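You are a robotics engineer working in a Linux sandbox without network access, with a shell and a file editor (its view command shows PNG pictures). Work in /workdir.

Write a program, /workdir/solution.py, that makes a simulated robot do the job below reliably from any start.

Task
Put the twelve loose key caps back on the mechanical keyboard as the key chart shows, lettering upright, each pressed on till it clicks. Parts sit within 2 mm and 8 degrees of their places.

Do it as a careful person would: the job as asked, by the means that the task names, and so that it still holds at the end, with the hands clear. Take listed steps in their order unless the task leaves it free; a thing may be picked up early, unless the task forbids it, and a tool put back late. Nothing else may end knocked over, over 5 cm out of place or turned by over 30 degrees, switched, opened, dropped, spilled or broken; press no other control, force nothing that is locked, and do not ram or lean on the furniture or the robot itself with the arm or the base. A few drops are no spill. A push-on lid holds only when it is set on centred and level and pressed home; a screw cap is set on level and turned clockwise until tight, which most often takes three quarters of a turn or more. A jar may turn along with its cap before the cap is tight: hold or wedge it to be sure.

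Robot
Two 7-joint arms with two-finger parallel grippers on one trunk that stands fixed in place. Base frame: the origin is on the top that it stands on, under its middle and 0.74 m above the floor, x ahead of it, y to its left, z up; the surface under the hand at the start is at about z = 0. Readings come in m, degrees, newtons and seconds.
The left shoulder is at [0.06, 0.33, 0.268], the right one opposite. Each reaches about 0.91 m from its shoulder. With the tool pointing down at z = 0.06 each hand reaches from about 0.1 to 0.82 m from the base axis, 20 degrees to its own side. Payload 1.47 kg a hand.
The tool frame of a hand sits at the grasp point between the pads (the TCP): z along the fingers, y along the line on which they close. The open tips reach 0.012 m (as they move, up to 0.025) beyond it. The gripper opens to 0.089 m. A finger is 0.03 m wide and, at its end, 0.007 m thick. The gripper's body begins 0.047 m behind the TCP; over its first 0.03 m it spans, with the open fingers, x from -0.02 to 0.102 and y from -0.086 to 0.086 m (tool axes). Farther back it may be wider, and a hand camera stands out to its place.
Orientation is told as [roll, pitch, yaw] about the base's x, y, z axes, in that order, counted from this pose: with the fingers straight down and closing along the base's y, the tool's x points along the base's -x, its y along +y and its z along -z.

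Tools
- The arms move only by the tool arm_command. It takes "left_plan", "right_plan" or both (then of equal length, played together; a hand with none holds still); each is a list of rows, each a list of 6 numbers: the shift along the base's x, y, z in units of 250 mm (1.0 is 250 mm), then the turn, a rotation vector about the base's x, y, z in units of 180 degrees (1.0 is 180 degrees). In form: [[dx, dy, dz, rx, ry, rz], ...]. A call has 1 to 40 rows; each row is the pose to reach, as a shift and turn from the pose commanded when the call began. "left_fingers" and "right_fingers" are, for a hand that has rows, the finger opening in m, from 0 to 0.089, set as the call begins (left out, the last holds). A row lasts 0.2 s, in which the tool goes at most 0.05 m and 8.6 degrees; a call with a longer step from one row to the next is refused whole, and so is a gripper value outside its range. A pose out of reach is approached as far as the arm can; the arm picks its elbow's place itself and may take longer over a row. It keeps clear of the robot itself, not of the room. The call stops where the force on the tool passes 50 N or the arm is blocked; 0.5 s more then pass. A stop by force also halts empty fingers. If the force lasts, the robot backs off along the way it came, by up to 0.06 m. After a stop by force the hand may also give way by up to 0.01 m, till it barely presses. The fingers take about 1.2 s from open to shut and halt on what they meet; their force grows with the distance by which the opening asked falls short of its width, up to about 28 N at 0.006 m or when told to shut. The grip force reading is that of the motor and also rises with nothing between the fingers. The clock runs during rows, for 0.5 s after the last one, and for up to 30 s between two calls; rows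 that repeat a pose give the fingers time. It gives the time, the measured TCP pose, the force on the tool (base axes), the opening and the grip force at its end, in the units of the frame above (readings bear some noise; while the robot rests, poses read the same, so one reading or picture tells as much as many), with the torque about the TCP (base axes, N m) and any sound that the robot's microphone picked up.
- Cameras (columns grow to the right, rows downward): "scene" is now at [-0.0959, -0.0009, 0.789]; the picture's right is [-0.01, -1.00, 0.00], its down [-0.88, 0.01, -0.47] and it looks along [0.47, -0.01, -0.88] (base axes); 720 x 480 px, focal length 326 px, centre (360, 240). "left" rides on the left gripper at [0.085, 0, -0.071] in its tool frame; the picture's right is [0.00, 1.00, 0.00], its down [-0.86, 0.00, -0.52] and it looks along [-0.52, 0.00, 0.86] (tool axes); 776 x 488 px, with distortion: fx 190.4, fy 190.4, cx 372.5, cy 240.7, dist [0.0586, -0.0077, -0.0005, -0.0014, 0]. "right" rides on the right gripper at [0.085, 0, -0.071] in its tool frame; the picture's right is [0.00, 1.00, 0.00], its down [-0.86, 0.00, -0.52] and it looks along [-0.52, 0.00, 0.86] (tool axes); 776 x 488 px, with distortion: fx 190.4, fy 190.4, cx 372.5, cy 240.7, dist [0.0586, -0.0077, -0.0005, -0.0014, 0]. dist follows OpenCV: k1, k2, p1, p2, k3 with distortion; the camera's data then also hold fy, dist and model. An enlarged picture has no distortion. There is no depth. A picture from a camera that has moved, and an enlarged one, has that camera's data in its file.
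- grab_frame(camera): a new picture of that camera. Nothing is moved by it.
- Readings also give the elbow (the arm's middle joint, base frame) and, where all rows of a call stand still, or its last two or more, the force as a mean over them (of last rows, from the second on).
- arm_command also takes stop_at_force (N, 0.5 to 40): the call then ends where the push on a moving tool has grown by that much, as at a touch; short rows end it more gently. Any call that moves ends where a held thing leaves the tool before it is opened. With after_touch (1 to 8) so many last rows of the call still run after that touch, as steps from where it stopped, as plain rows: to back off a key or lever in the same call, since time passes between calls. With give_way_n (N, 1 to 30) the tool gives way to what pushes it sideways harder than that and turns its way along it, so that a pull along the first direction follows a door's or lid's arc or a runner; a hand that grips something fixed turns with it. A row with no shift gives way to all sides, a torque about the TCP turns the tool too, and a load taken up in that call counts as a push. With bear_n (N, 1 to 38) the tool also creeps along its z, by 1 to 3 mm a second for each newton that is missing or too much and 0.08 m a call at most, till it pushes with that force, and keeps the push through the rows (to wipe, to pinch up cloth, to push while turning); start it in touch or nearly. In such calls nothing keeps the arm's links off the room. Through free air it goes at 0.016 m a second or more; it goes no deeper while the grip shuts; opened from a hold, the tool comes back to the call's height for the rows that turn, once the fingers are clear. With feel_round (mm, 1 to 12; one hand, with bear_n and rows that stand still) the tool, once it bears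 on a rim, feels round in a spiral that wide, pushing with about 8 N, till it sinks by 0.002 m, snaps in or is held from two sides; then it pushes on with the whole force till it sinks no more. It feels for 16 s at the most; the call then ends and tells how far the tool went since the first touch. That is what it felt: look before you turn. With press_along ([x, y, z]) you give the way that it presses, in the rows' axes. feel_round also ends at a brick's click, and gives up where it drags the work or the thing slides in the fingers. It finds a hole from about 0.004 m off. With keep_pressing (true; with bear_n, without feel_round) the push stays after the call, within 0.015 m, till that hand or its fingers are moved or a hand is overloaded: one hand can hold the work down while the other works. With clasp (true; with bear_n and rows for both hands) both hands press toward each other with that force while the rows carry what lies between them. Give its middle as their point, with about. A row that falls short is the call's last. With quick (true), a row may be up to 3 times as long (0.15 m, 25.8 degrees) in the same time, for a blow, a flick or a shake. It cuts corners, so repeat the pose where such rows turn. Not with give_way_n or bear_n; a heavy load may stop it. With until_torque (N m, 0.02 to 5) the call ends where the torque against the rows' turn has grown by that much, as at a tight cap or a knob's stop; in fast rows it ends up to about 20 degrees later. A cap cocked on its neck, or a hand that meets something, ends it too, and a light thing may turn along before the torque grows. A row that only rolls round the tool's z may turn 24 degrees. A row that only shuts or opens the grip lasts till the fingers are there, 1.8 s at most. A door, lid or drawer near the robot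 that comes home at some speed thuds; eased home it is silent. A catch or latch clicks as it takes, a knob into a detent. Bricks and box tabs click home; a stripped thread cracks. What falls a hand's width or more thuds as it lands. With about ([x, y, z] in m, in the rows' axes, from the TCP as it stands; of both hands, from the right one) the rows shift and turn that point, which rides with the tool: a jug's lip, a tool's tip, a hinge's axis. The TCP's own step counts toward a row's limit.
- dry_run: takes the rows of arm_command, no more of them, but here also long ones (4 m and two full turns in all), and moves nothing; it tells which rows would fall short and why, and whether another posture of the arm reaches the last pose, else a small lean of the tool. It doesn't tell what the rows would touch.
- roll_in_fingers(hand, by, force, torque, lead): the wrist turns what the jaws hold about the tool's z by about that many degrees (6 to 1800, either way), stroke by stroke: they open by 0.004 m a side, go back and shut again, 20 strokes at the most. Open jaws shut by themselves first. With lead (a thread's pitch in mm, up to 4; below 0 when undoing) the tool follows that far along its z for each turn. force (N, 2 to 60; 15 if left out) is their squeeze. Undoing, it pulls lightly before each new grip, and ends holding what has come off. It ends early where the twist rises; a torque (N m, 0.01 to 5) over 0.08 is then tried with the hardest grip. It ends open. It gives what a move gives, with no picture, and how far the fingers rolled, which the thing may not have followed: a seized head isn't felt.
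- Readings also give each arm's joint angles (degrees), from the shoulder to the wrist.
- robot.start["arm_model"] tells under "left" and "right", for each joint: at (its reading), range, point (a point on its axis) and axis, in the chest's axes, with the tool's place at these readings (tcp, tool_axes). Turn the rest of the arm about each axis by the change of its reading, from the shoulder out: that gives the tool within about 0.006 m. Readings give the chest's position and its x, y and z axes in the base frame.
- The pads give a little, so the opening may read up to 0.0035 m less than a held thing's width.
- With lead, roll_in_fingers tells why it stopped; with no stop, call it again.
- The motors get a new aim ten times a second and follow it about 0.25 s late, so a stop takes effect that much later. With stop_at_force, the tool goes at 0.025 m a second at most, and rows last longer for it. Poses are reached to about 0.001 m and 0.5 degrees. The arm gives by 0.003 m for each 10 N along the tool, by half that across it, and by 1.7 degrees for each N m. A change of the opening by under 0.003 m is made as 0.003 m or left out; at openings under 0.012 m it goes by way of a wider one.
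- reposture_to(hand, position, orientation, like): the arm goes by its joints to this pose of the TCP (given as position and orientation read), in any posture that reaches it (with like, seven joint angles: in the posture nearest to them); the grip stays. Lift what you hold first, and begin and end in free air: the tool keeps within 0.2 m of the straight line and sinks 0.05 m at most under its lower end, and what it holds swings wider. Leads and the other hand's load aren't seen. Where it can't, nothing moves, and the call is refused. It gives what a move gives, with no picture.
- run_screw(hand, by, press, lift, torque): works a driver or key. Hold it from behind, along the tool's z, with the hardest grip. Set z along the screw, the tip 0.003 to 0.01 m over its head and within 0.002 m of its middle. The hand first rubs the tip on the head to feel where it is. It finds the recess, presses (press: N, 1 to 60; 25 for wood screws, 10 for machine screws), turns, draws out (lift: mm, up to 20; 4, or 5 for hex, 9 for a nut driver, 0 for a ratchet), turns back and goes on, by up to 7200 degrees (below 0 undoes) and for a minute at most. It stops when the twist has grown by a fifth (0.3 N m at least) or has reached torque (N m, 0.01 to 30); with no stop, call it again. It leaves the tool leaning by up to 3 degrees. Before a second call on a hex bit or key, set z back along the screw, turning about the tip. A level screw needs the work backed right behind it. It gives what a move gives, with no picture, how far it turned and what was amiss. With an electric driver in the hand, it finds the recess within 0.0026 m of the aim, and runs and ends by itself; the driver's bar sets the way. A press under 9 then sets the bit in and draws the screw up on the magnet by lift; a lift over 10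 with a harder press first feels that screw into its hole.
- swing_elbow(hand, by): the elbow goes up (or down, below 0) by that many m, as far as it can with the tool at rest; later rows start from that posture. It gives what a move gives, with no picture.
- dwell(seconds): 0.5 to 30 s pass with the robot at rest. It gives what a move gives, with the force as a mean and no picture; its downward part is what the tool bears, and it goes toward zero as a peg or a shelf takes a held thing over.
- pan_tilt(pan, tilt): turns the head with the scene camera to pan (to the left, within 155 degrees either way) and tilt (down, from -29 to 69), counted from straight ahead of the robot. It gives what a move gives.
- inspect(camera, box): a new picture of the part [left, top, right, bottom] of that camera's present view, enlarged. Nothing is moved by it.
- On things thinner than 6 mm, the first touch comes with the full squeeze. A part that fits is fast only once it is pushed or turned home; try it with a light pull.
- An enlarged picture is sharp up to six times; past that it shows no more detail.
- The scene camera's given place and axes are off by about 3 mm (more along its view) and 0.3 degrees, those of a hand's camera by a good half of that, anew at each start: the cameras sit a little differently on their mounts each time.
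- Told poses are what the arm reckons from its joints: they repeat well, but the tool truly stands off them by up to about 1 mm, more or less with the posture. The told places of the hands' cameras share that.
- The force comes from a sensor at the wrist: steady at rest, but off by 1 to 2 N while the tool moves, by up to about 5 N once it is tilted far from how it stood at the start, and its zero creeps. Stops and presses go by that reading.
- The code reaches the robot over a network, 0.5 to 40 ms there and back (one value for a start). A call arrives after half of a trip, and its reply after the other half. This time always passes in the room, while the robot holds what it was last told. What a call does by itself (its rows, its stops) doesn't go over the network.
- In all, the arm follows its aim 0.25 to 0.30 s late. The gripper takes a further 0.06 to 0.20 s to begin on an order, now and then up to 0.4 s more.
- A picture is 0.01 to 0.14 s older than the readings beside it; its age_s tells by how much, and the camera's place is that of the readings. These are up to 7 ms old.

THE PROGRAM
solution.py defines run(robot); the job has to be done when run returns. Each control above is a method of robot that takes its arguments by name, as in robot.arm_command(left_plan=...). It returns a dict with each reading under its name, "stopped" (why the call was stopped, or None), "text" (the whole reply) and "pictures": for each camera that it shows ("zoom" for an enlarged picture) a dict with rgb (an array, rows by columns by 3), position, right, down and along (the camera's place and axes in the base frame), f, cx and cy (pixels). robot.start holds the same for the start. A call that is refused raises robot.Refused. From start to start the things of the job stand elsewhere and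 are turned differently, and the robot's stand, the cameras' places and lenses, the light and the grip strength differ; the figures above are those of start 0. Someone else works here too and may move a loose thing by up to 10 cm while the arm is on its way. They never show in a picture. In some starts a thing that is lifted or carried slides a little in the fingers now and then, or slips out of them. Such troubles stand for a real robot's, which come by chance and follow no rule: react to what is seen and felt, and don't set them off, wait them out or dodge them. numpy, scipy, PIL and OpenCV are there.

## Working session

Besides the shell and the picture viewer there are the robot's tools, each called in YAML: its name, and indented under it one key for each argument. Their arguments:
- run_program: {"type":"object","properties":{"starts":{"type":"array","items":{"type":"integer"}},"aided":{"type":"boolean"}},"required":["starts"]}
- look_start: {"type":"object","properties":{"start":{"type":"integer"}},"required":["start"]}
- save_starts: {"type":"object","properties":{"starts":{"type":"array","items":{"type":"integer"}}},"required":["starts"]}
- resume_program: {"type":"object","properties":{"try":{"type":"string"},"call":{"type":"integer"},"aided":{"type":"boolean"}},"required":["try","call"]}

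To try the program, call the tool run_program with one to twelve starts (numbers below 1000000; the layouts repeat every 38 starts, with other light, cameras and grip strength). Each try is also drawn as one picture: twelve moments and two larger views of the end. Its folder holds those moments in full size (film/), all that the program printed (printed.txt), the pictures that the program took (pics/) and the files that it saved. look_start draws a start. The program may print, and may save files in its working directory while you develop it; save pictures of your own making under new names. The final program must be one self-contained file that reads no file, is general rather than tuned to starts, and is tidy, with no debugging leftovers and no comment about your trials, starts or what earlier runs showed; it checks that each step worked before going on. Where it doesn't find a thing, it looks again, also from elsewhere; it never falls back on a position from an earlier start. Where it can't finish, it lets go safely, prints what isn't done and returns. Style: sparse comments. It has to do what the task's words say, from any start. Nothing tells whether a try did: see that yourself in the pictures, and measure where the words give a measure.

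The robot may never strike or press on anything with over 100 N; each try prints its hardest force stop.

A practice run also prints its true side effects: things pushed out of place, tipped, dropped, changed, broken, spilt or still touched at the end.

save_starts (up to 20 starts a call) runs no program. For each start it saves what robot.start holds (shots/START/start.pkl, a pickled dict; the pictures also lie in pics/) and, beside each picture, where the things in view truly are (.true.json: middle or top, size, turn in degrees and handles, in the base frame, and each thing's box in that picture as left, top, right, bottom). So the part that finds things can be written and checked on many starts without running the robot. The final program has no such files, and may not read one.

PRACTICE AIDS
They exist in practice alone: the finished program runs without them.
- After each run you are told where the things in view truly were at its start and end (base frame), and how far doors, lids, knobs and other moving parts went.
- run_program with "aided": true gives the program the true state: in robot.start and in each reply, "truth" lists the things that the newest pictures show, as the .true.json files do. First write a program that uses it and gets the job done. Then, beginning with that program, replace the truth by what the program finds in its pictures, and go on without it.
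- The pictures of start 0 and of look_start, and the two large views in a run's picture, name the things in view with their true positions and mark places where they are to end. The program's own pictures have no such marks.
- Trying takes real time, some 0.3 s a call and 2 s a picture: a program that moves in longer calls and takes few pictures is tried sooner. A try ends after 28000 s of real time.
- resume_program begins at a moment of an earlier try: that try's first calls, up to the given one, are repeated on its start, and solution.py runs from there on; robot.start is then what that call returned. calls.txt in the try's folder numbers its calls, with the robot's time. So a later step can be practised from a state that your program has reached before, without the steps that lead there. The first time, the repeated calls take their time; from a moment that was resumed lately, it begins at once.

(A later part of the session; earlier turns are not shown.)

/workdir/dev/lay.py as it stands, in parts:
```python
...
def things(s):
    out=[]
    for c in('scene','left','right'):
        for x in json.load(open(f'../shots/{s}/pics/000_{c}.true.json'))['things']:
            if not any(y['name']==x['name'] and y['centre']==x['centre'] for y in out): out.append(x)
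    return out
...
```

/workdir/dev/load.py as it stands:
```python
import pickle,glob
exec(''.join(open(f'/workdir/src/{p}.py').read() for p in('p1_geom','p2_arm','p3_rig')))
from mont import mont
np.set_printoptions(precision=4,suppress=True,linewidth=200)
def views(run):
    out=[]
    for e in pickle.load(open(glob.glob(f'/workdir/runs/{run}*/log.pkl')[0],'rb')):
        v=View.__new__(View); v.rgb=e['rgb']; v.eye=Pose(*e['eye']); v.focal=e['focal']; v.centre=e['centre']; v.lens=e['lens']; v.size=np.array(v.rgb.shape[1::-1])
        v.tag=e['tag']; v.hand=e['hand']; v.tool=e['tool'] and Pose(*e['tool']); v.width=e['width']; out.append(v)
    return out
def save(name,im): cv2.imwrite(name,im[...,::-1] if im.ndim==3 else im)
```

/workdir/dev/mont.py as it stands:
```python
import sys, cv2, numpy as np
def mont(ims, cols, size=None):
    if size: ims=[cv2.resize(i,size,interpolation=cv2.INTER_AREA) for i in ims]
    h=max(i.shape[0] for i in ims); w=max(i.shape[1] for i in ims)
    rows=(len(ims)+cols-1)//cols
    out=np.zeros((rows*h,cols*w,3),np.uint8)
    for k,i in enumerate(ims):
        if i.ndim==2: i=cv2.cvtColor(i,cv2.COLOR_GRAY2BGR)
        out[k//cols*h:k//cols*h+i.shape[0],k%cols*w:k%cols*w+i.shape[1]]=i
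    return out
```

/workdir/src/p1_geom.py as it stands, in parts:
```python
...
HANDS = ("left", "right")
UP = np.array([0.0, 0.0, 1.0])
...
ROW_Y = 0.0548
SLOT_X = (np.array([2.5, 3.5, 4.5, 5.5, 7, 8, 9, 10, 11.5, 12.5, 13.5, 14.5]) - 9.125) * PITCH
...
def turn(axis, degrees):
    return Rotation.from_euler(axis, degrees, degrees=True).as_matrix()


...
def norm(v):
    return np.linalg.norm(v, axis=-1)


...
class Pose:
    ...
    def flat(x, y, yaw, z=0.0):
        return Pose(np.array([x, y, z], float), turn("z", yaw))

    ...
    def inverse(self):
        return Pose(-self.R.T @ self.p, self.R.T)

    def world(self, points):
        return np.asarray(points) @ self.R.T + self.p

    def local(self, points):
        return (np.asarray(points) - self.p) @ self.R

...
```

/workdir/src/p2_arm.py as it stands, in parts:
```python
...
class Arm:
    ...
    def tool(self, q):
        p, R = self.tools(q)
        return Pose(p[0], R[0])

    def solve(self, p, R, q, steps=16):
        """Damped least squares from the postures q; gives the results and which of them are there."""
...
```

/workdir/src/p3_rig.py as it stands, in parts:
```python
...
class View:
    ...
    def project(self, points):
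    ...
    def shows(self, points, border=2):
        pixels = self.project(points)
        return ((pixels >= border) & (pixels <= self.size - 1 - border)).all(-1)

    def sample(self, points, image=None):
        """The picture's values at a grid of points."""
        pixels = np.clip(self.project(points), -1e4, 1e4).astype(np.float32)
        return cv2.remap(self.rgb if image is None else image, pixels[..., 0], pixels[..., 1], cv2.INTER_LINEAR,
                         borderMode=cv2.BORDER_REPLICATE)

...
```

View /workdir/dev/a.png

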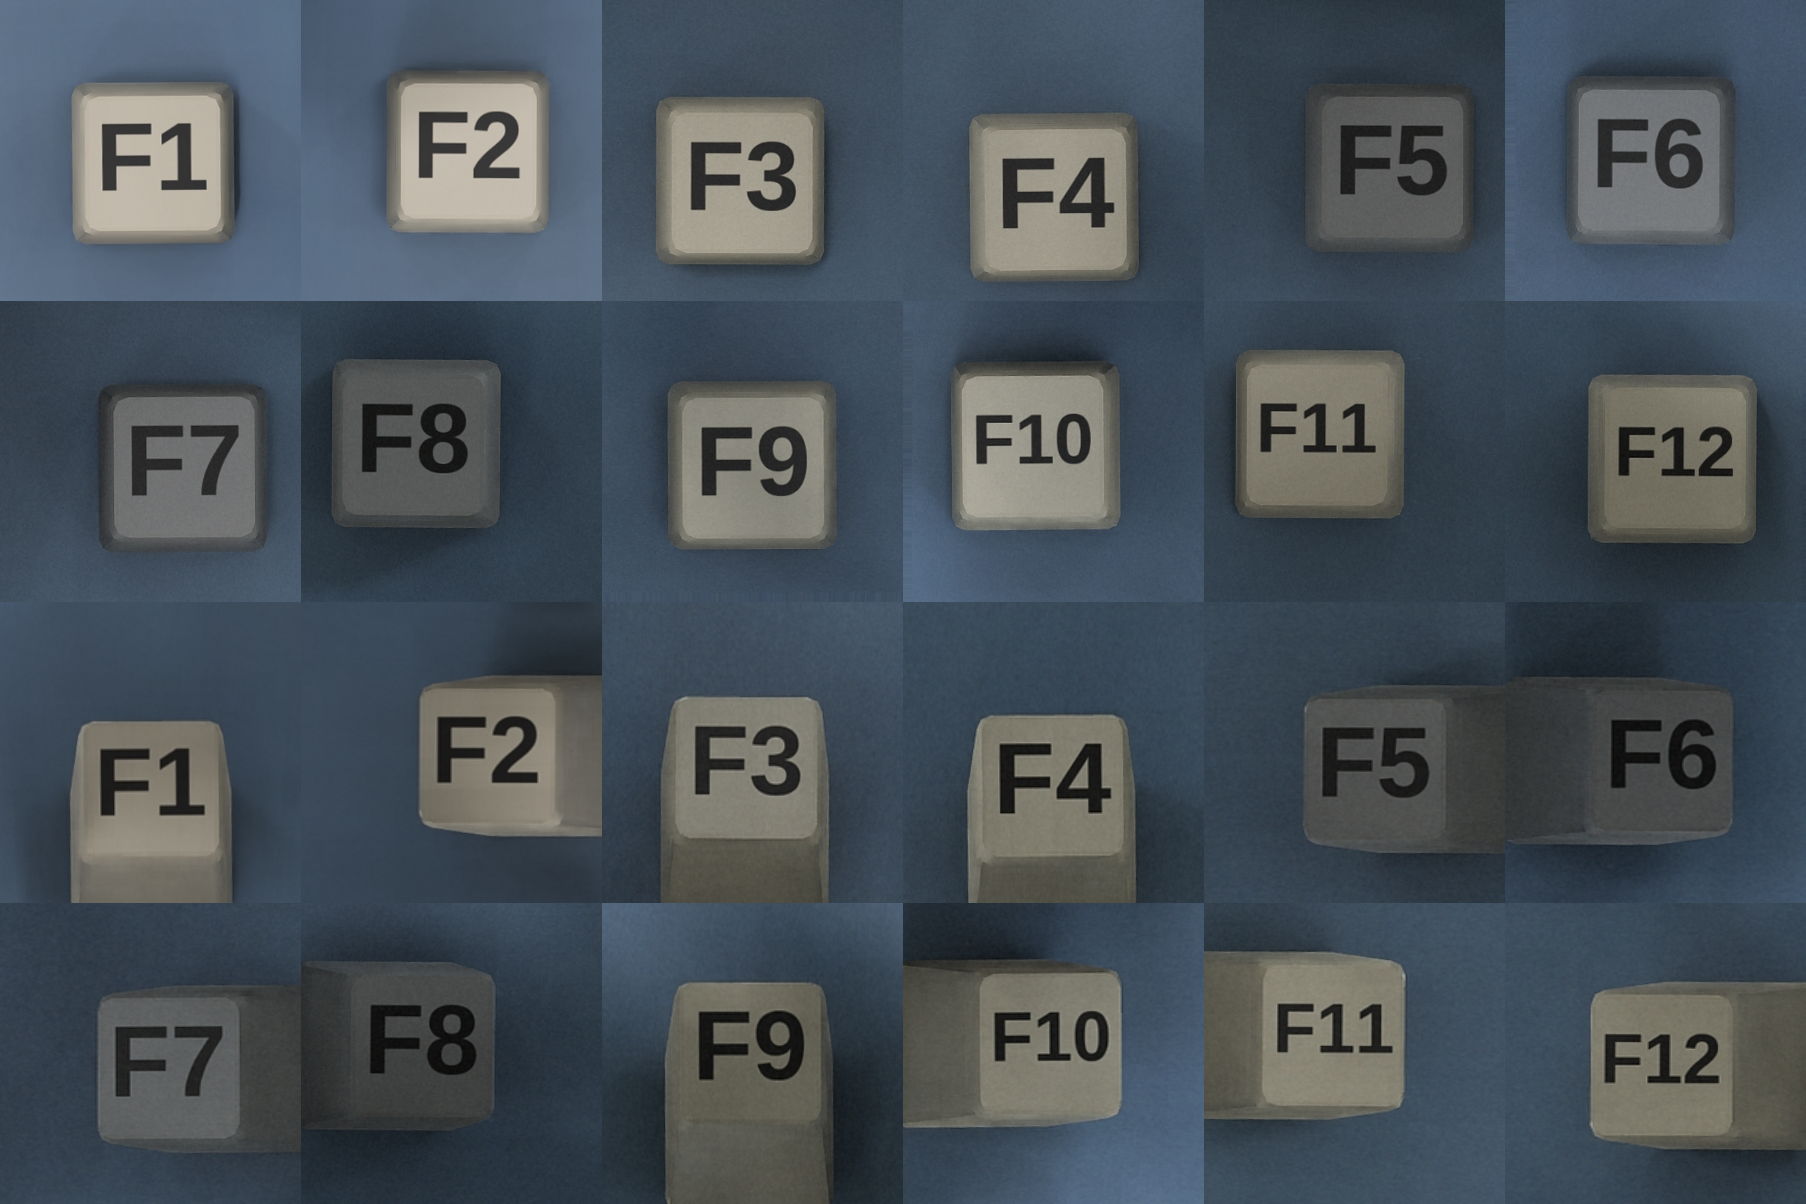

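View /workdir/dev/a.png

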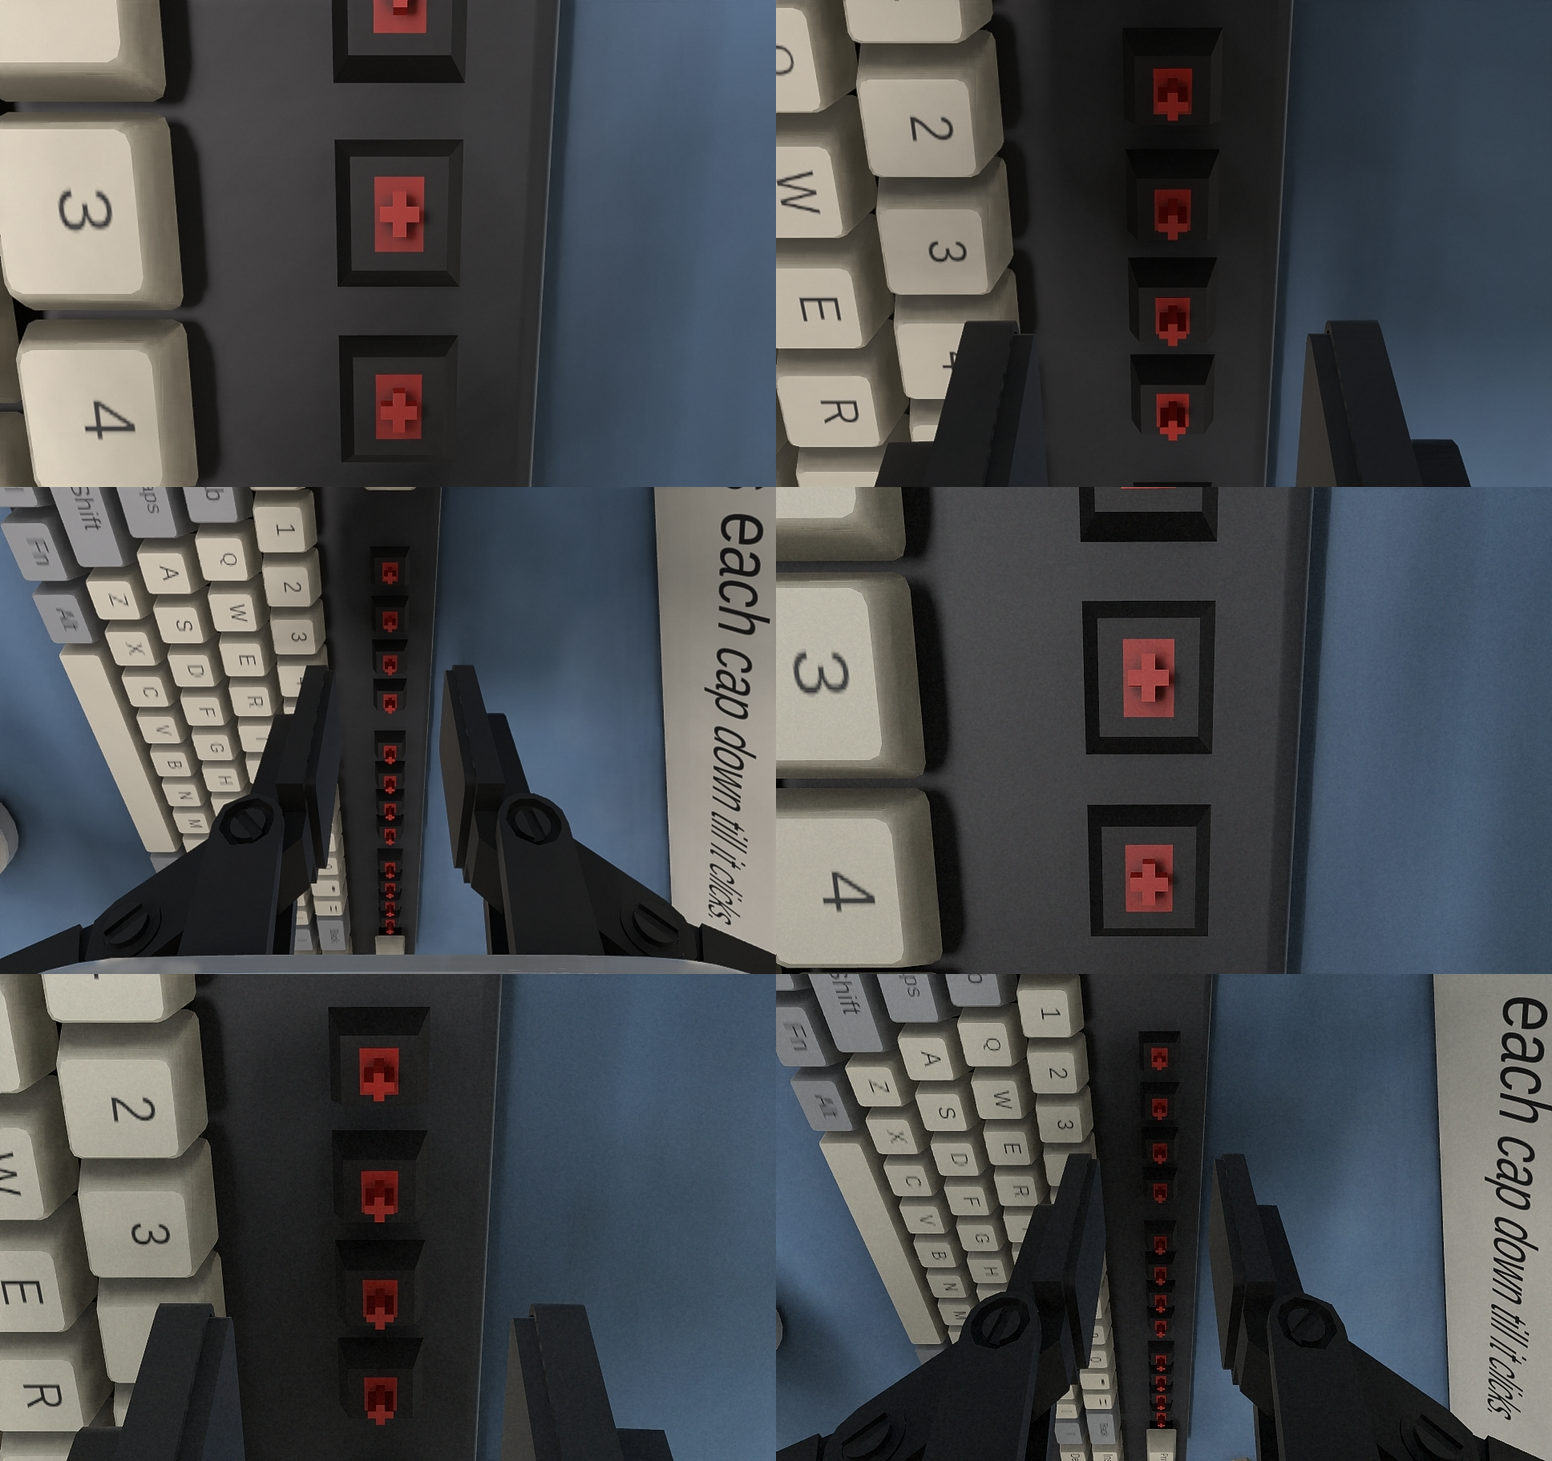

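```bash
cd /workdir/dev; cat > g1.py <<'EOF'
exec(open('load.py').read())
from lay import things
V=views('012')
caps=[Pose.flat(*t['centre'][:2],t['yaw']) for t in things(37) if t['name']=='key cap']
def ink(v,cap):
    g=np.linspace(-.013,.013,261); X,Y=np.meshgrid(g,-g)
    im=v.sample(cap.world(np.dstack([X,Y,X*0+.0117]))).astype(np.float32)[...,0]
    bh=cv2.morphologyEx(im,cv2.MORPH_CLOSE,np.ones((25,25)))
    m=(im/bh<0.6)
    lab,n=ndimage.label(m); keep=np.zeros_like(m)
    for k in range(1,n+1):
        ys,xs=np.nonzero(lab==k)
        if len(ys)>500 and np.ptp(ys)<80 and np.ptp(xs)<120 and np.ptp(xs)>20: keep|=lab==k
    return cap.world([X[keep].mean(),Y[keep].mean(),.0117])
def tri(vs,ps):
    A=0;b=0
    for v,p in zip(vs,ps):
        d=p-v.eye.p; d/=norm(d); M=np.eye(3)-np.outer(d,d); A=A+M; b=b+M@v.eye.p
    return np.linalg.solve(A,b)
def edge(v,p,n,t,half=.005,span=.008):
    s=np.linspace(-span,span,321); u=np.linspace(-half,half,41)
    im=v.sample(p+s[None,:,None]*n+u[:,None,None]*t).astype(np.float32).mean(0)
    c=np.log(im[:,2]/im[:,0]); g=ndimage.gaussian_filter1d(c,2,order=1); return p+s[g.argmax()]*n
for i in range(12):
    vs=[v for v in V if v.tag in(('top',i),('pre',i))]
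    P=tri(vs,[ink(v,caps[i]) for v in vs]); T=vs[1].tool
    ex,ey=T.R[:,0],T.R[:,1]; c0=ink(vs[0],caps[i]); c0[2]=0
    e=[edge(v,c0+ex*.009,ex,ey) for v in vs]; e[1]+=ey*((e[0]-e[1])@ey)
    Rm=tri(vs,e)
    w=[edge(vs[0],np.r_[c0[:2],Rm[2]]+n*.009,n,np.cross(UP,n),span=.003) for n in(ex,-ex,ey,-ey)]
    mid=(w[0]+w[1])/2; mid+=ey*(((w[2]+w[3])/2-mid)@ey)
    print(i,vs[0].hand,'legend z %.2f rim z %.2f diff %.2f'%(P[2]*1e3,Rm[2]*1e3,(P[2]-Rm[2])*1e3),'width',np.round([(w[0]-w[1])@ex*1e3,(w[2]-w[3])@ey*1e3],2),'offset tool',((mid-caps[i].p)@T.R*1e3).round(1))
k=Pose.flat(.28,-.3,-90)
def stems(v,z):
    xs=np.arange(-.16,.14,.0002); ys=np.arange(.035,.075,.0002); X,Y=np.meshgrid(xs,ys); pts=k.world(np.dstack([X,Y,X*0+z]))
    im=v.sample(pts).astype(np.float32); red=((im[...,0]-im[...,1])>0.35*im[...,0])&(im[...,0]>25)&v.shows(pts)
    red=ndimage.binary_fill_holes(ndimage.binary_closing(red,iterations=2)); lab,n=ndimage.label(red); out={}
    for j in range(1,n+1):
        m=lab==j
        if m.sum()*.04>25 and not (ndimage.binary_dilation(m)&~v.shows(pts)).any():
            x,y=X[m].mean(),Y[m].mean(); out[np.abs(SLOT_X-x).argmin()]=(k.world([x,y,z]),m.sum()*.04,np.ptp(X[m]),np.ptp(Y[m]))
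    return out
obs=[(v,n,o) for v in V if v.tag[0] in('stem','hover','wide') for n,o in stems(v,.025).items() if abs(o[0]-v.eye.p)[:2].max()<0.7*(v.eye.p[2]-.025)]
print(len(obs),[np.round(o[1:],4) for v,n,o in obs if v.tag[0]=='stem'][:6])
def res(p):
    r=[]
    for v,n,o in obs:
        j=0 if v.hand=='left' else 6
        d=(o[0]-v.eye.p)@v.tool.R; d=v.tool.R@Rotation.from_rotvec(p[j+3:j+6]*1e-3).apply(d); e=v.eye.p+v.tool.R@p[j:j+3]*1e-3
        w=k.local(e+d*(.025-e[2])/d[2]); r+=[(w[0]-SLOT_X[n])*1e3-p[12],(w[1]-ROW_Y)*1e3-p[13]]
    return np.r_[r,p[3:6]/30,p[9:12]/30]
s=least_squares(res,np.zeros(14)); print(s.x.round(2),s.fun.std())
for (v,n,o),r in zip(obs,s.fun[:-6].reshape(-1,2)): print(v.hand,v.tag,n,r.round(2),round(o[1],1),end=' | ')
EOF
python3 g1.py
```

```text
0 left legend z 8.38 rim z -3.28 diff 11.67 width [18.13 18.23] offset tool [ 1.3 -0.2  3.3]
1 left legend z 8.96 rim z -2.39 diff 11.35 width [18.07 18.07] offset tool [1.7 0.1 2.4]
2 right legend z 14.09 rim z 2.42 diff 11.67 width [18.06 18.13] offset tool [ 3.2  1.1 -2.4]
3 right legend z 13.94 rim z 2.33 diff 11.61 width [18.07 18.19] offset tool [ 4.9 -0.1 -2.3]
4 right legend z 14.17 rim z 2.58 diff 11.59 width [18.11 18.07] offset tool [ 3.7  1.7 -2.6]
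5 right legend z 13.50 rim z 1.91 diff 11.59 width [18.13 18.17] offset tool [ 0.7 -0.9 -1.9]
6 right legend z 13.86 rim z 2.29 diff 11.57 width [18. 18.] offset tool [ 3.4  1.6 -2.3]
7 right legend z 13.73 rim z 1.96 diff 11.77 width [18.21 18.19] offset tool [ 3.8  0.7 -2. ]
8 right legend z 14.06 rim z 2.55 diff 11.51 width [18.08 18.15] offset tool [ 1.6  0.  -2.6]
9 right legend z 14.37 rim z 2.61 diff 11.76 width [18.15 18.11] offset tool [ 2.   0.6 -2.6]
10 right legend z 13.80 rim z 2.36 diff 11.44 width [18.17 18.13] offset tool [ 3.7  1.7 -2.4]
11 right legend z 13.59 rim z 1.97 diff 11.63 width [18.24 18.21] offset tool [ 1.9  0.7 -2. ]
79 [array([36.04  ,  0.0066,  0.0052]), array([37.44  ,  0.0068,  0.0054]), array([37.    ,  0.0068,  0.0052]), array([36.44  ,  0.0066,  0.0052]), array([36.64  ,  0.0066,  0.0052]), array([36.56  ,  0.0066,  0.0052])]
[-1.94  3.06 -4.8  18.69  4.96  2.68 -4.12  0.78  1.39 -1.52  4.7   1.29  0.78 -0.87] 0.8290281662856123
left ('stem', 0, 1) 1 [-1.96  1.67] 36.0 | left ('stem', 0, 1) 2 [-1.85  1.59] 37.4 | left ('hover', 0, 1) 0 [-1.74  1.43] 39.8 | left ('hover', 0, 1) 1 [-1.63  1.4 ] 42.4 | left ('wide', 0, 1) 0 [-1.77  1.48] 48.2 | left ('wide', 0, 1) 1 [-1.64  1.48] 50.8 | left ('stem', 180, 1) 0 [-0.78  0.56] 37.0 | left ('stem', 180, 1) 1 [-0.71  0.54] 36.4 | left ('hover', 180, 1) 1 [-1.22  0.79] 42.7 | left ('hover', 180, 1) 2 [-1.   0.8] 41.9 | left ('wide', 180, 1) 2 [-0.95  0.69] 61.3 | left ('wide', 180, 1) 1 [-1.38  0.72] 61.2 | left ('wide', 180, 1) 3 [-0.94  0.74] 52.6 | left ('wide', 180, 1) 4 [-0.87  0.71] 46.4 | left ('wide', 180, 1) 5 [-0.61  0.59] 43.7 | left ('wide', 180, 1) 6 [-0.59  0.63] 44.4 | left ('wide', 180, 1) 7 [-0.51  0.52] 45.2 | left ('stem', 180, 10) 9 [-0.41  0.59] 36.6 | left ('stem', 180,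 10) 10 [-0.43  0.54] 36.6 | left ('hover', 180, 10) 9 [-0.55  0.71] 38.9 | left ('hover', 180, 10) 10 [-0.44  0.66] 37.0 | left ('hover', 180, 10) 11 [-0.48  0.7 ] 35.4 | left ('wide', 180, 10) 8 [-0.63  0.73] 51.0 | left ('wide', 180, 10) 9 [-0.61  0.7 ] 49.8 | left ('wide', 180, 10) 10 [-0.48  0.67] 45.7 | left ('wide', 180, 10) 11 [-0.5   0.67] 40.0 | left ('stem', 90, 1) 0 [-1.6   0.32] 36.7 | left ('stem', 90, 1) 1 [-1.66  0.36] 35.4 | left ('stem', 90, 1) 2 [-1.44  0.3 ] 35.4 | left ('stem', 90, 1) 3 [-1.22  0.26] 36.3 | left ('stem', 270, 1) 0 [-0.69  1.58] 37.2 | left ('stem', 270, 1) 1 [-0.54  1.6 ] 35.9 | left ('stem', 270, 1) 2 [-0.47  1.54] 35.6 | right ('stem', 0, 1) 1 [ 0.82 -0.52] 38.1 | right ('stem', 0, 1) 2 [ 0.75 -0.55] 38.6 | right ('hover', 0, 1) 0 [ 0.72 -0.52] 43.2 | right ('hover', 0, 1) 1 [ 0.65 -0.54] 46.0 | right ('wide', 0, 1) 0 [ 0.68 -0.62] 50.0 | right ('wide', 0, 1) 1 [ 0.63 -0.61] 50.2 | right ('stem', 0, 10) 10 [ 0.73 -0.88] 38.0 | right ('stem', 0, 10) 11 [ 0.62 -0.88] 39.5 | right ('hover', 0, 10) 9 [ 0.74 -0.71] 42.4 | right ('hover', 0, 10) 10 [ 0.68 -0.76] 45.5 | right ('wide', 0, 10) 8 [ 0.78 -0.74] 57.7 | right ('wide', 0, 10) 9 [ 0.69 -0.63] 64.9 | right ('wide', 0, 10) 10 [ 0.53 -0.59] 62.2 | right ('wide', 0, 10) 4 [ 0.7  -0.66] 41.9 | right ('wide', 0, 10) 5 [ 0.73 -0.69] 40.4 | right ('wide', 0, 10) 6 [ 0.7  -0.63] 41.2 | right ('wide', 0, 10) 7 [ 0.77 -0.6 ] 45.0 | right ('stem', 180, 1) 0 [ 0.82 -0.25] 40.0 | right ('stem', 180, 1) 1 [ 0.71 -0.29] 38.7 | right ('hover', 180, 1) 1 [ 0.78 -0.73] 44.8 | right ('hover', 180, 1) 2 [ 0.71 -0.75] 42.5 | right ('wide', 180, 1) 1 [ 0.68 -0.73] 62.6 | right ('wide', 180, 1) 4 [ 0.84 -0.67] 52.7 | right ('wide', 180, 1) 2 [ 0.68 -0.58] 52.7 | right ('wide', 180, 1) 5 [ 0.69 -0.69] 48.0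 | right ('wide', 180, 1) 3 [ 0.94 -0.6 ] 48.9 | right ('wide', 180, 1) 6 [ 0.72 -0.66] 46.7 | right ('wide', 180, 1) 7 [ 0.76 -0.62] 46.4 | right ('stem', 180, 10) 9 [ 0.6  -0.87] 38.5 | right ('stem', 180, 10) 10 [ 0.59 -0.89] 38.5 | right ('hover', 180, 10) 10 [ 0.57 -0.57] 43.9 | right ('hover', 180, 10) 11 [ 0.62 -0.59] 42.4 | right ('wide', 180, 10) 10 [ 0.57 -0.59] 49.9 | right ('wide', 180, 10) 11 [ 0.53 -0.61] 44.5 | right ('stem', 90, 1) 0 [ 0.86 -0.41] 38.1 | right ('stem', 90, 1) 1 [ 0.82 -0.43] 38.0 | right ('stem', 90, 1) 2 [ 0.83 -0.46] 38.6 | right ('stem', 90, 10) 9 [ 0.5  -0.63] 37.8 | right ('stem', 90, 10) 10 [ 0.55 -0.66] 38.6 | right ('stem', 90, 10) 11 [ 0.52 -0.68] 38.8 | right ('stem', 270, 1) 0 [ 0.83 -0.29] 39.0 | right ('stem', 270, 1) 1 [ 0.79 -0.22] 37.8 | right ('stem', 270, 1) 2 [ 0.86 -0.24] 38.9 | right ('stem', 270, 10) 9 [ 0.71 -0.79] 37.8 | right ('stem', 270, 10) 10 [ 0.67 -0.81] 37.9 | right ('stem', 270, 10) 11 [ 0.64 -0.82] 38.1 | 
```

```bash
cd /workdir/dev; python3 - <<'EOF'
exec(open('load.py').read())
V=views('012')
sel=[v for v in V if v.tag in(('pre',0),('pre',3))]
ims=[]
for v in sel:
    im=(255*(v.rgb/255.)**0.6).astype(np.uint8); print(v.width, v.tool.inverse().world(v.eye.p))
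    for s in(-1,1):
        for P in([.015,s*v.width/2,.025],[.015,s*(v.width/2+.007),.025],[-.015,s*v.width/2,.025],[.015,s*(v.width/2),-.012]):
            cv2.circle(im,tuple(np.rint(v.project(v.tool.world(P))).astype(int).tolist()),3,(255,0,0),1)
    ims.append(im)
st=pickle.load(open('../shots/37/start.pkl','rb'))
ims+=[st['pictures'][h]['rgb'] for h in HANDS]
save('a.png',mont(ims,2))
print(set((pickle.load(open(f'../shots/{s}/start.pkl','rb'))[h+'_width']) for s in range(38) for h in HANDS))
EOF
```

```text
0.0281 [ 0.0861 -0.0002 -0.0701]
0.0281 [ 0.0866  0.0004 -0.0713]
{0.0887, 0.0888, 0.0889}
```

View /workdir/dev/a.png

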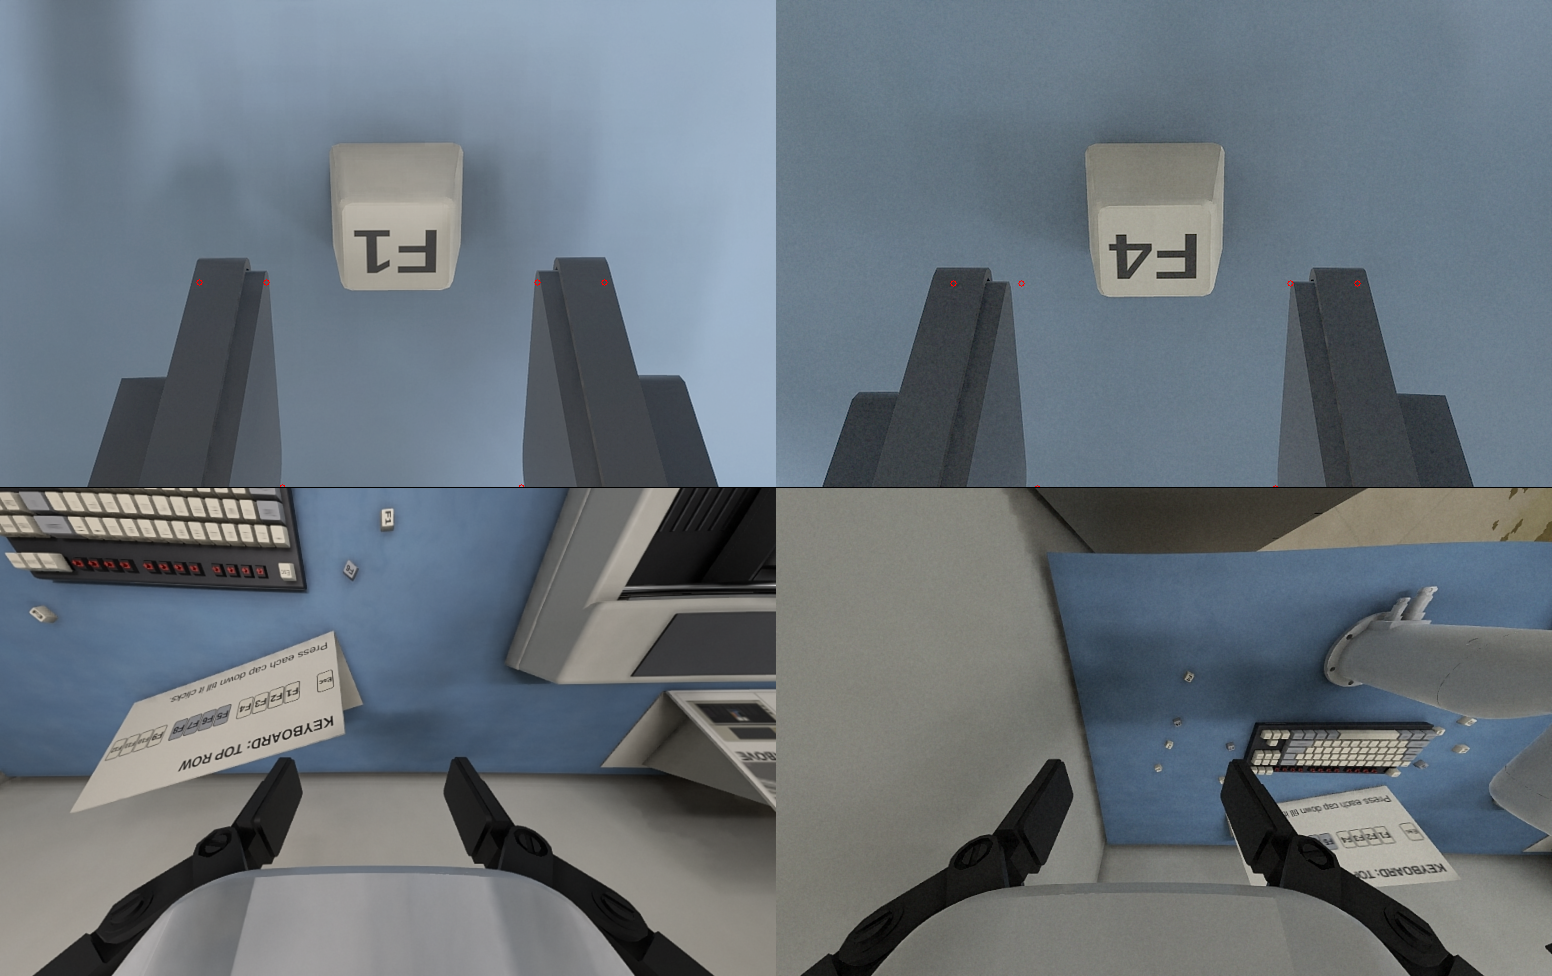

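```bash
cd /workdir/dev; cat > g2.py <<'EOF'
exec(open('g1.py').read().split("for i in range(12):")[0])
out={}
for i in range(12):
    vs=[v for v in V if v.tag in(('top',i),('pre',i))]; v=vs[0]
    zl=tri(vs,[ink(u,caps[i]) for u in vs])[2]; z0=zl-.0116
    c=ink(v,caps[i]); c[2]=z0; cap=Pose(c,caps[i].R)
    for it in range(3):
        ex,ey=cap.R[:,0],cap.R[:,1]; E={}
        for k,(n,t) in enumerate(((ex,ey),(ey,-ex),(-ex,-ey),(-ey,ex))):
            E[k]=[edge(v,cap.p+n*.009+t*s,n,t,half=.002,span=.0025) for s in(-.0045,.0045)]
        yaw=np.mean([np.degrees(-(E[k][1]-E[k][0])@n/.009) for k,n in enumerate((ex,ey,-ex,-ey))])
        mid=cap.p+ex*((sum(E[0])+sum(E[2]))/4-cap.p)@ex*0+ex*(((sum(E[0])+sum(E[2]))/4-cap.p)@ex)+ey*(((sum(E[1])+sum(E[3]))/4-cap.p)@ey) if 0 else cap.p+ex*(((sum(E[0])+sum(E[2]))/4-cap.p)@ex)+ey*(((sum(E[1])+sum(E[3]))/4-cap.p)@ey)
        cap=Pose(mid,turn('z',yaw)@cap.R)
    g=(np.arange(300)-149.5)*.00005; X,Y=np.meshgrid(g,-g)
    im=v.sample(cap.world(np.dstack([X,Y,X*0+.0116]))).astype(np.float32).mean(2)
    bg=cv2.GaussianBlur(cv2.morphologyEx(cv2.GaussianBlur(im,(0,0),2),cv2.MORPH_CLOSE,np.ones((51,51))),(0,0),10); r=im/bg
    lo=np.percentile(r[60:220,40:260],8); a=np.clip((1-r)/(1-lo),0,1); a[:50]=0;a[230:]=0;a[:,:25]=0;a[:,275:]=0
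    out[i+1]=a
    lab,n=ndimage.label(a>.5); bb=sorted([(s[1].start,s[1].stop,s[0].start,s[0].stop) for s in ndimage.find_objects(lab) if s[0].stop-s[0].start>60])
    print(i+1,round(cap.yaw-caps[i].yaw,2),[((b[0]-150)/20,(b[1]-150)/20,(150-b[3])/20,(150-b[2])/20) for b in bb])
pickle.dump(out,open('ink.pkl','wb'))
save('a.png',mont([(255-255*a).astype(np.uint8) for a in out.values()],6))
EOF
python3 g2.py
```

```text
1 0.47 [(-5.2, -0.15, -2.75, 4.05), (0.85, 5.5, -2.75, 4.05)]
2 -0.25 [(-5.1, -0.15, -2.7, 4.05), (0.5, 5.2, -2.75, 4.1)]
3 -0.1 [(-4.95, -0.05, -2.65, 4.0), (0.55, 5.3, -2.75, 4.05)]
4 0.52 [(-5.1, -0.05, -2.75, 4.1), (0.45, 5.8, -2.75, 4.1)]
5 -0.22 [(-5.1, -0.1, -2.6, 4.15), (0.5, 5.35, -2.7, 4.15)]
6 -0.25 [(-5.0, -0.05, -2.7, 4.0), (0.65, 5.35, -2.8, 4.1)]
7 0.4 [(-5.25, -0.15, -2.7, 4.15), (0.6, 5.3, -2.7, 4.15)]
8 -0.42 [(-5.0, -0.1, -2.75, 3.95), (0.55, 5.35, -2.8, 4.05)]
9 0.27 [(-4.95, -0.05, -2.65, 4.05), (0.65, 5.35, -2.7, 4.1)]
10 0.5 [(-5.5, -2.0, -1.7, 3.05), (-1.3, 1.95, -1.7, 3.05), (2.35, 5.65, -1.8, 3.1)]
11 -0.25 [(-5.55, -2.0, -1.7, 3.05), (-1.35, 1.9, -1.75, 3.05), (2.5, 5.75, -1.75, 3.05)]
12 -0.32 [(-5.55, -2.0, -1.7, 3.05), (-1.35, 1.95, -1.7, 3.05), (2.35, 5.7, -1.7, 3.15)]
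```

View /workdir/dev/a.png

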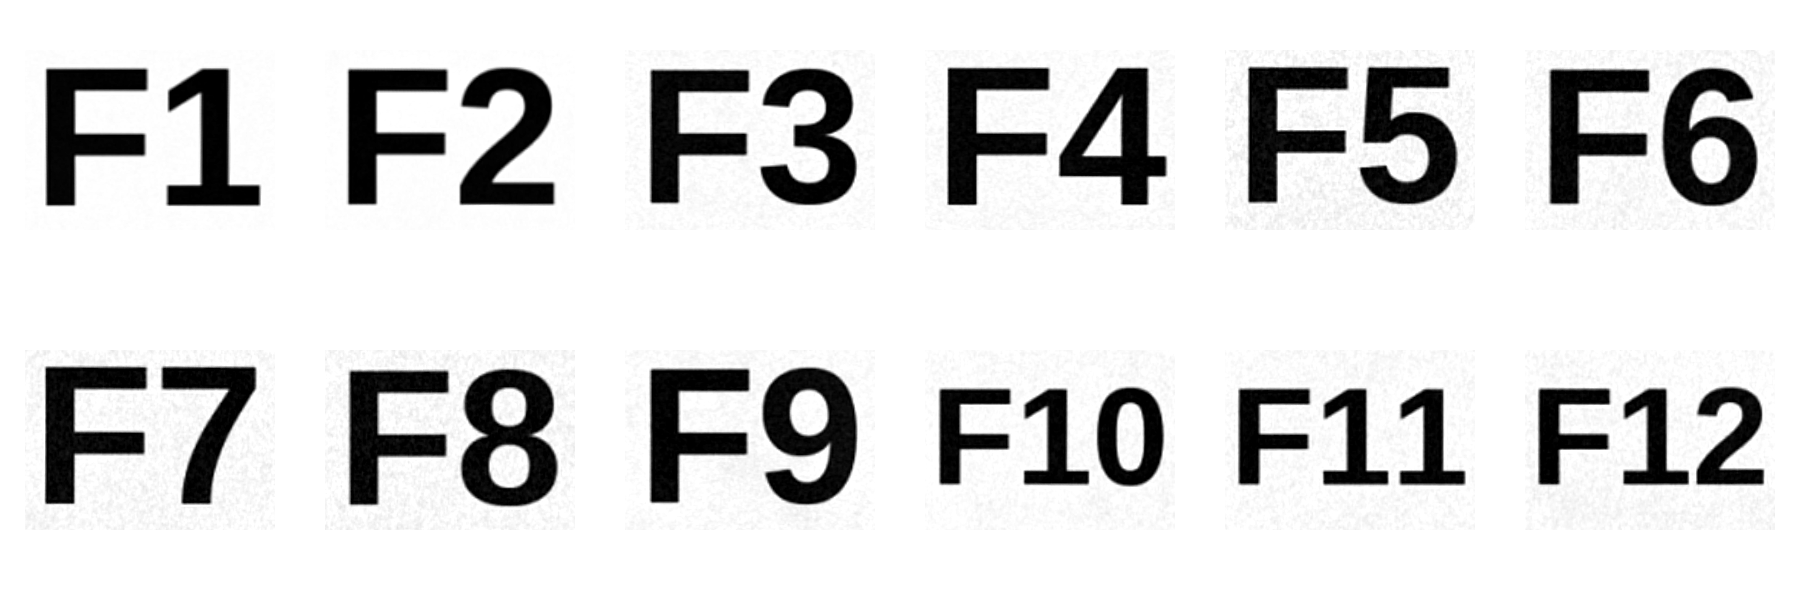

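```bash
cd /workdir/dev; cat > g3.py <<'EOF'
exec(open('load.py').read())
A=pickle.load(open('ink.pkl','rb'))
def trace(n,which):
    a=cv2.resize(cv2.GaussianBlur(A[n],(0,0),.7),None,fx=4,fy=4,interpolation=cv2.INTER_CUBIC); lab,k=ndimage.label(a>.5)
    objs=sorted([(s[1].start,j+1,s) for j,s in enumerate(ndimage.find_objects(lab)) if s[0].stop-s[0].start>240])
    F=objs[0][2]; em=(F[0].stop-F[0].start)/68.8; x0=F[1].start-6.7*em+(61.1*(which>0)+55.6*(which>1))*em; y0=F[0].stop
    m=(lab==objs[which][1]).astype(np.uint8); m=cv2.dilate(m,np.ones((2,2)))
    cs,_=cv2.findContours(m,cv2.RETR_LIST,cv2.CHAIN_APPROX_NONE); out=[]
    for c in sorted(cs,key=len,reverse=True):
        if len(c)<100: continue
        p=cv2.approxPolyDP(c,em*(1.6 if (n,which) in((1,0),(1,1),(4,1)) else 0.9),True)[:,0].astype(float)
        out.append(np.rint(np.c_[(p[:,0]-x0)/em,(y0-p[:,1])/em]).astype(int))
    return out
G={'F':trace(1,0),'0':trace(10,2),**{str(n):trace(n,1) for n in range(1,10)}}
for k,v in G.items(): print(repr(k)+':','"'+' / '.join(' '.join(f'{x},{y}' for x,y in p) for p in v)+'",')
EOF
python3 g3.py
```

```text
'F': "57,68 7,68 7,0 21,0 22,25 56,26 55,36 22,36 21,57 57,58",
'0': "25,70 18,68 13,66 8,58 4,43 4,26 7,13 13,4 23,-1 33,-1 43,4 49,14 52,29 52,42 49,56 45,63 40,67 35,69 / 27,59 31,58 35,56 38,44 37,22 35,13 30,10 26,10 22,13 19,20 18,27 19,51 22,56",
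'1': "24,68 7,57 8,48 23,56 24,11 7,10 7,1 52,0 53,10 37,11 37,68",
'2': "13,67 6,60 4,50 17,49 21,57 27,59 32,58 34,56 35,48 30,40 15,26 6,16 3,10 3,0 50,0 50,11 19,12 24,18 43,35 47,40 49,49 47,60 41,66 32,69 21,69",
'3': "19,69 12,66 8,62 5,57 4,51 16,50 21,57 26,58 31,58 34,55 36,51 35,44 30,41 20,40 20,30 35,27 38,22 37,16 34,12 28,10 21,12 15,20 3,19 3,15 7,7 15,1 25,-1 38,0 48,6 52,15 52,22 49,28 45,32 38,35 44,38 48,43 50,48 49,57 46,63 38,68 28,69",
'4': "31,69 2,25 2,15 32,14 33,1 45,0 46,14 55,15 55,23 46,25 46,68 / 33,54 33,25 14,25",
'5': "7,69 4,31 16,30 24,34 30,34 36,30 37,21 35,15 29,11 22,11 18,14 15,19 3,18 5,10 10,4 18,0 29,-1 39,1 46,7 50,13 52,24 50,33 44,41 38,45 26,46 18,42 19,57 22,58 47,58 48,68",
'6': "24,69 15,66 7,56 4,44 4,25 7,12 13,4 20,0 33,-1 43,3 49,9 51,19 50,32 45,40 36,44 25,44 17,39 18,48 21,55 27,58 33,57 37,52 49,54 49,56 45,63 40,67 34,69 / 26,34 34,32 37,25 37,19 36,15 33,12 29,10 22,13 18,21 19,29 22,33",
'7': "5,69 4,63 5,58 36,58 38,57 22,32 15,11 15,0 28,0 32,22 40,39 51,58 52,68 51,69",
'8': "20,69 10,64 5,56 5,49 6,45 10,39 15,36 9,32 5,27 3,21 3,13 7,7 15,1 23,-1 38,0 46,5 51,13 52,21 51,26 48,31 40,36 48,43 50,48 50,55 47,63 39,68 31,69 / 24,30 32,30 37,26 37,15 32,9 24,9 18,13 17,23 19,28 / 26,60 32,59 36,54 36,45 34,42 29,40 22,42 19,47 20,56 22,59",
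'9': "30,70 19,69 11,65 7,60 4,50 4,42 6,35 9,30 13,26 19,24 27,24 38,29 36,17 30,11 23,11 17,17 5,15 6,10 11,4 15,1 22,-1 35,0 42,5 49,14 52,28 51,46 47,59 40,67 / 26,58 31,58 34,56 37,47 36,38 28,34 22,36 19,39 18,45 19,54 23,57",
```

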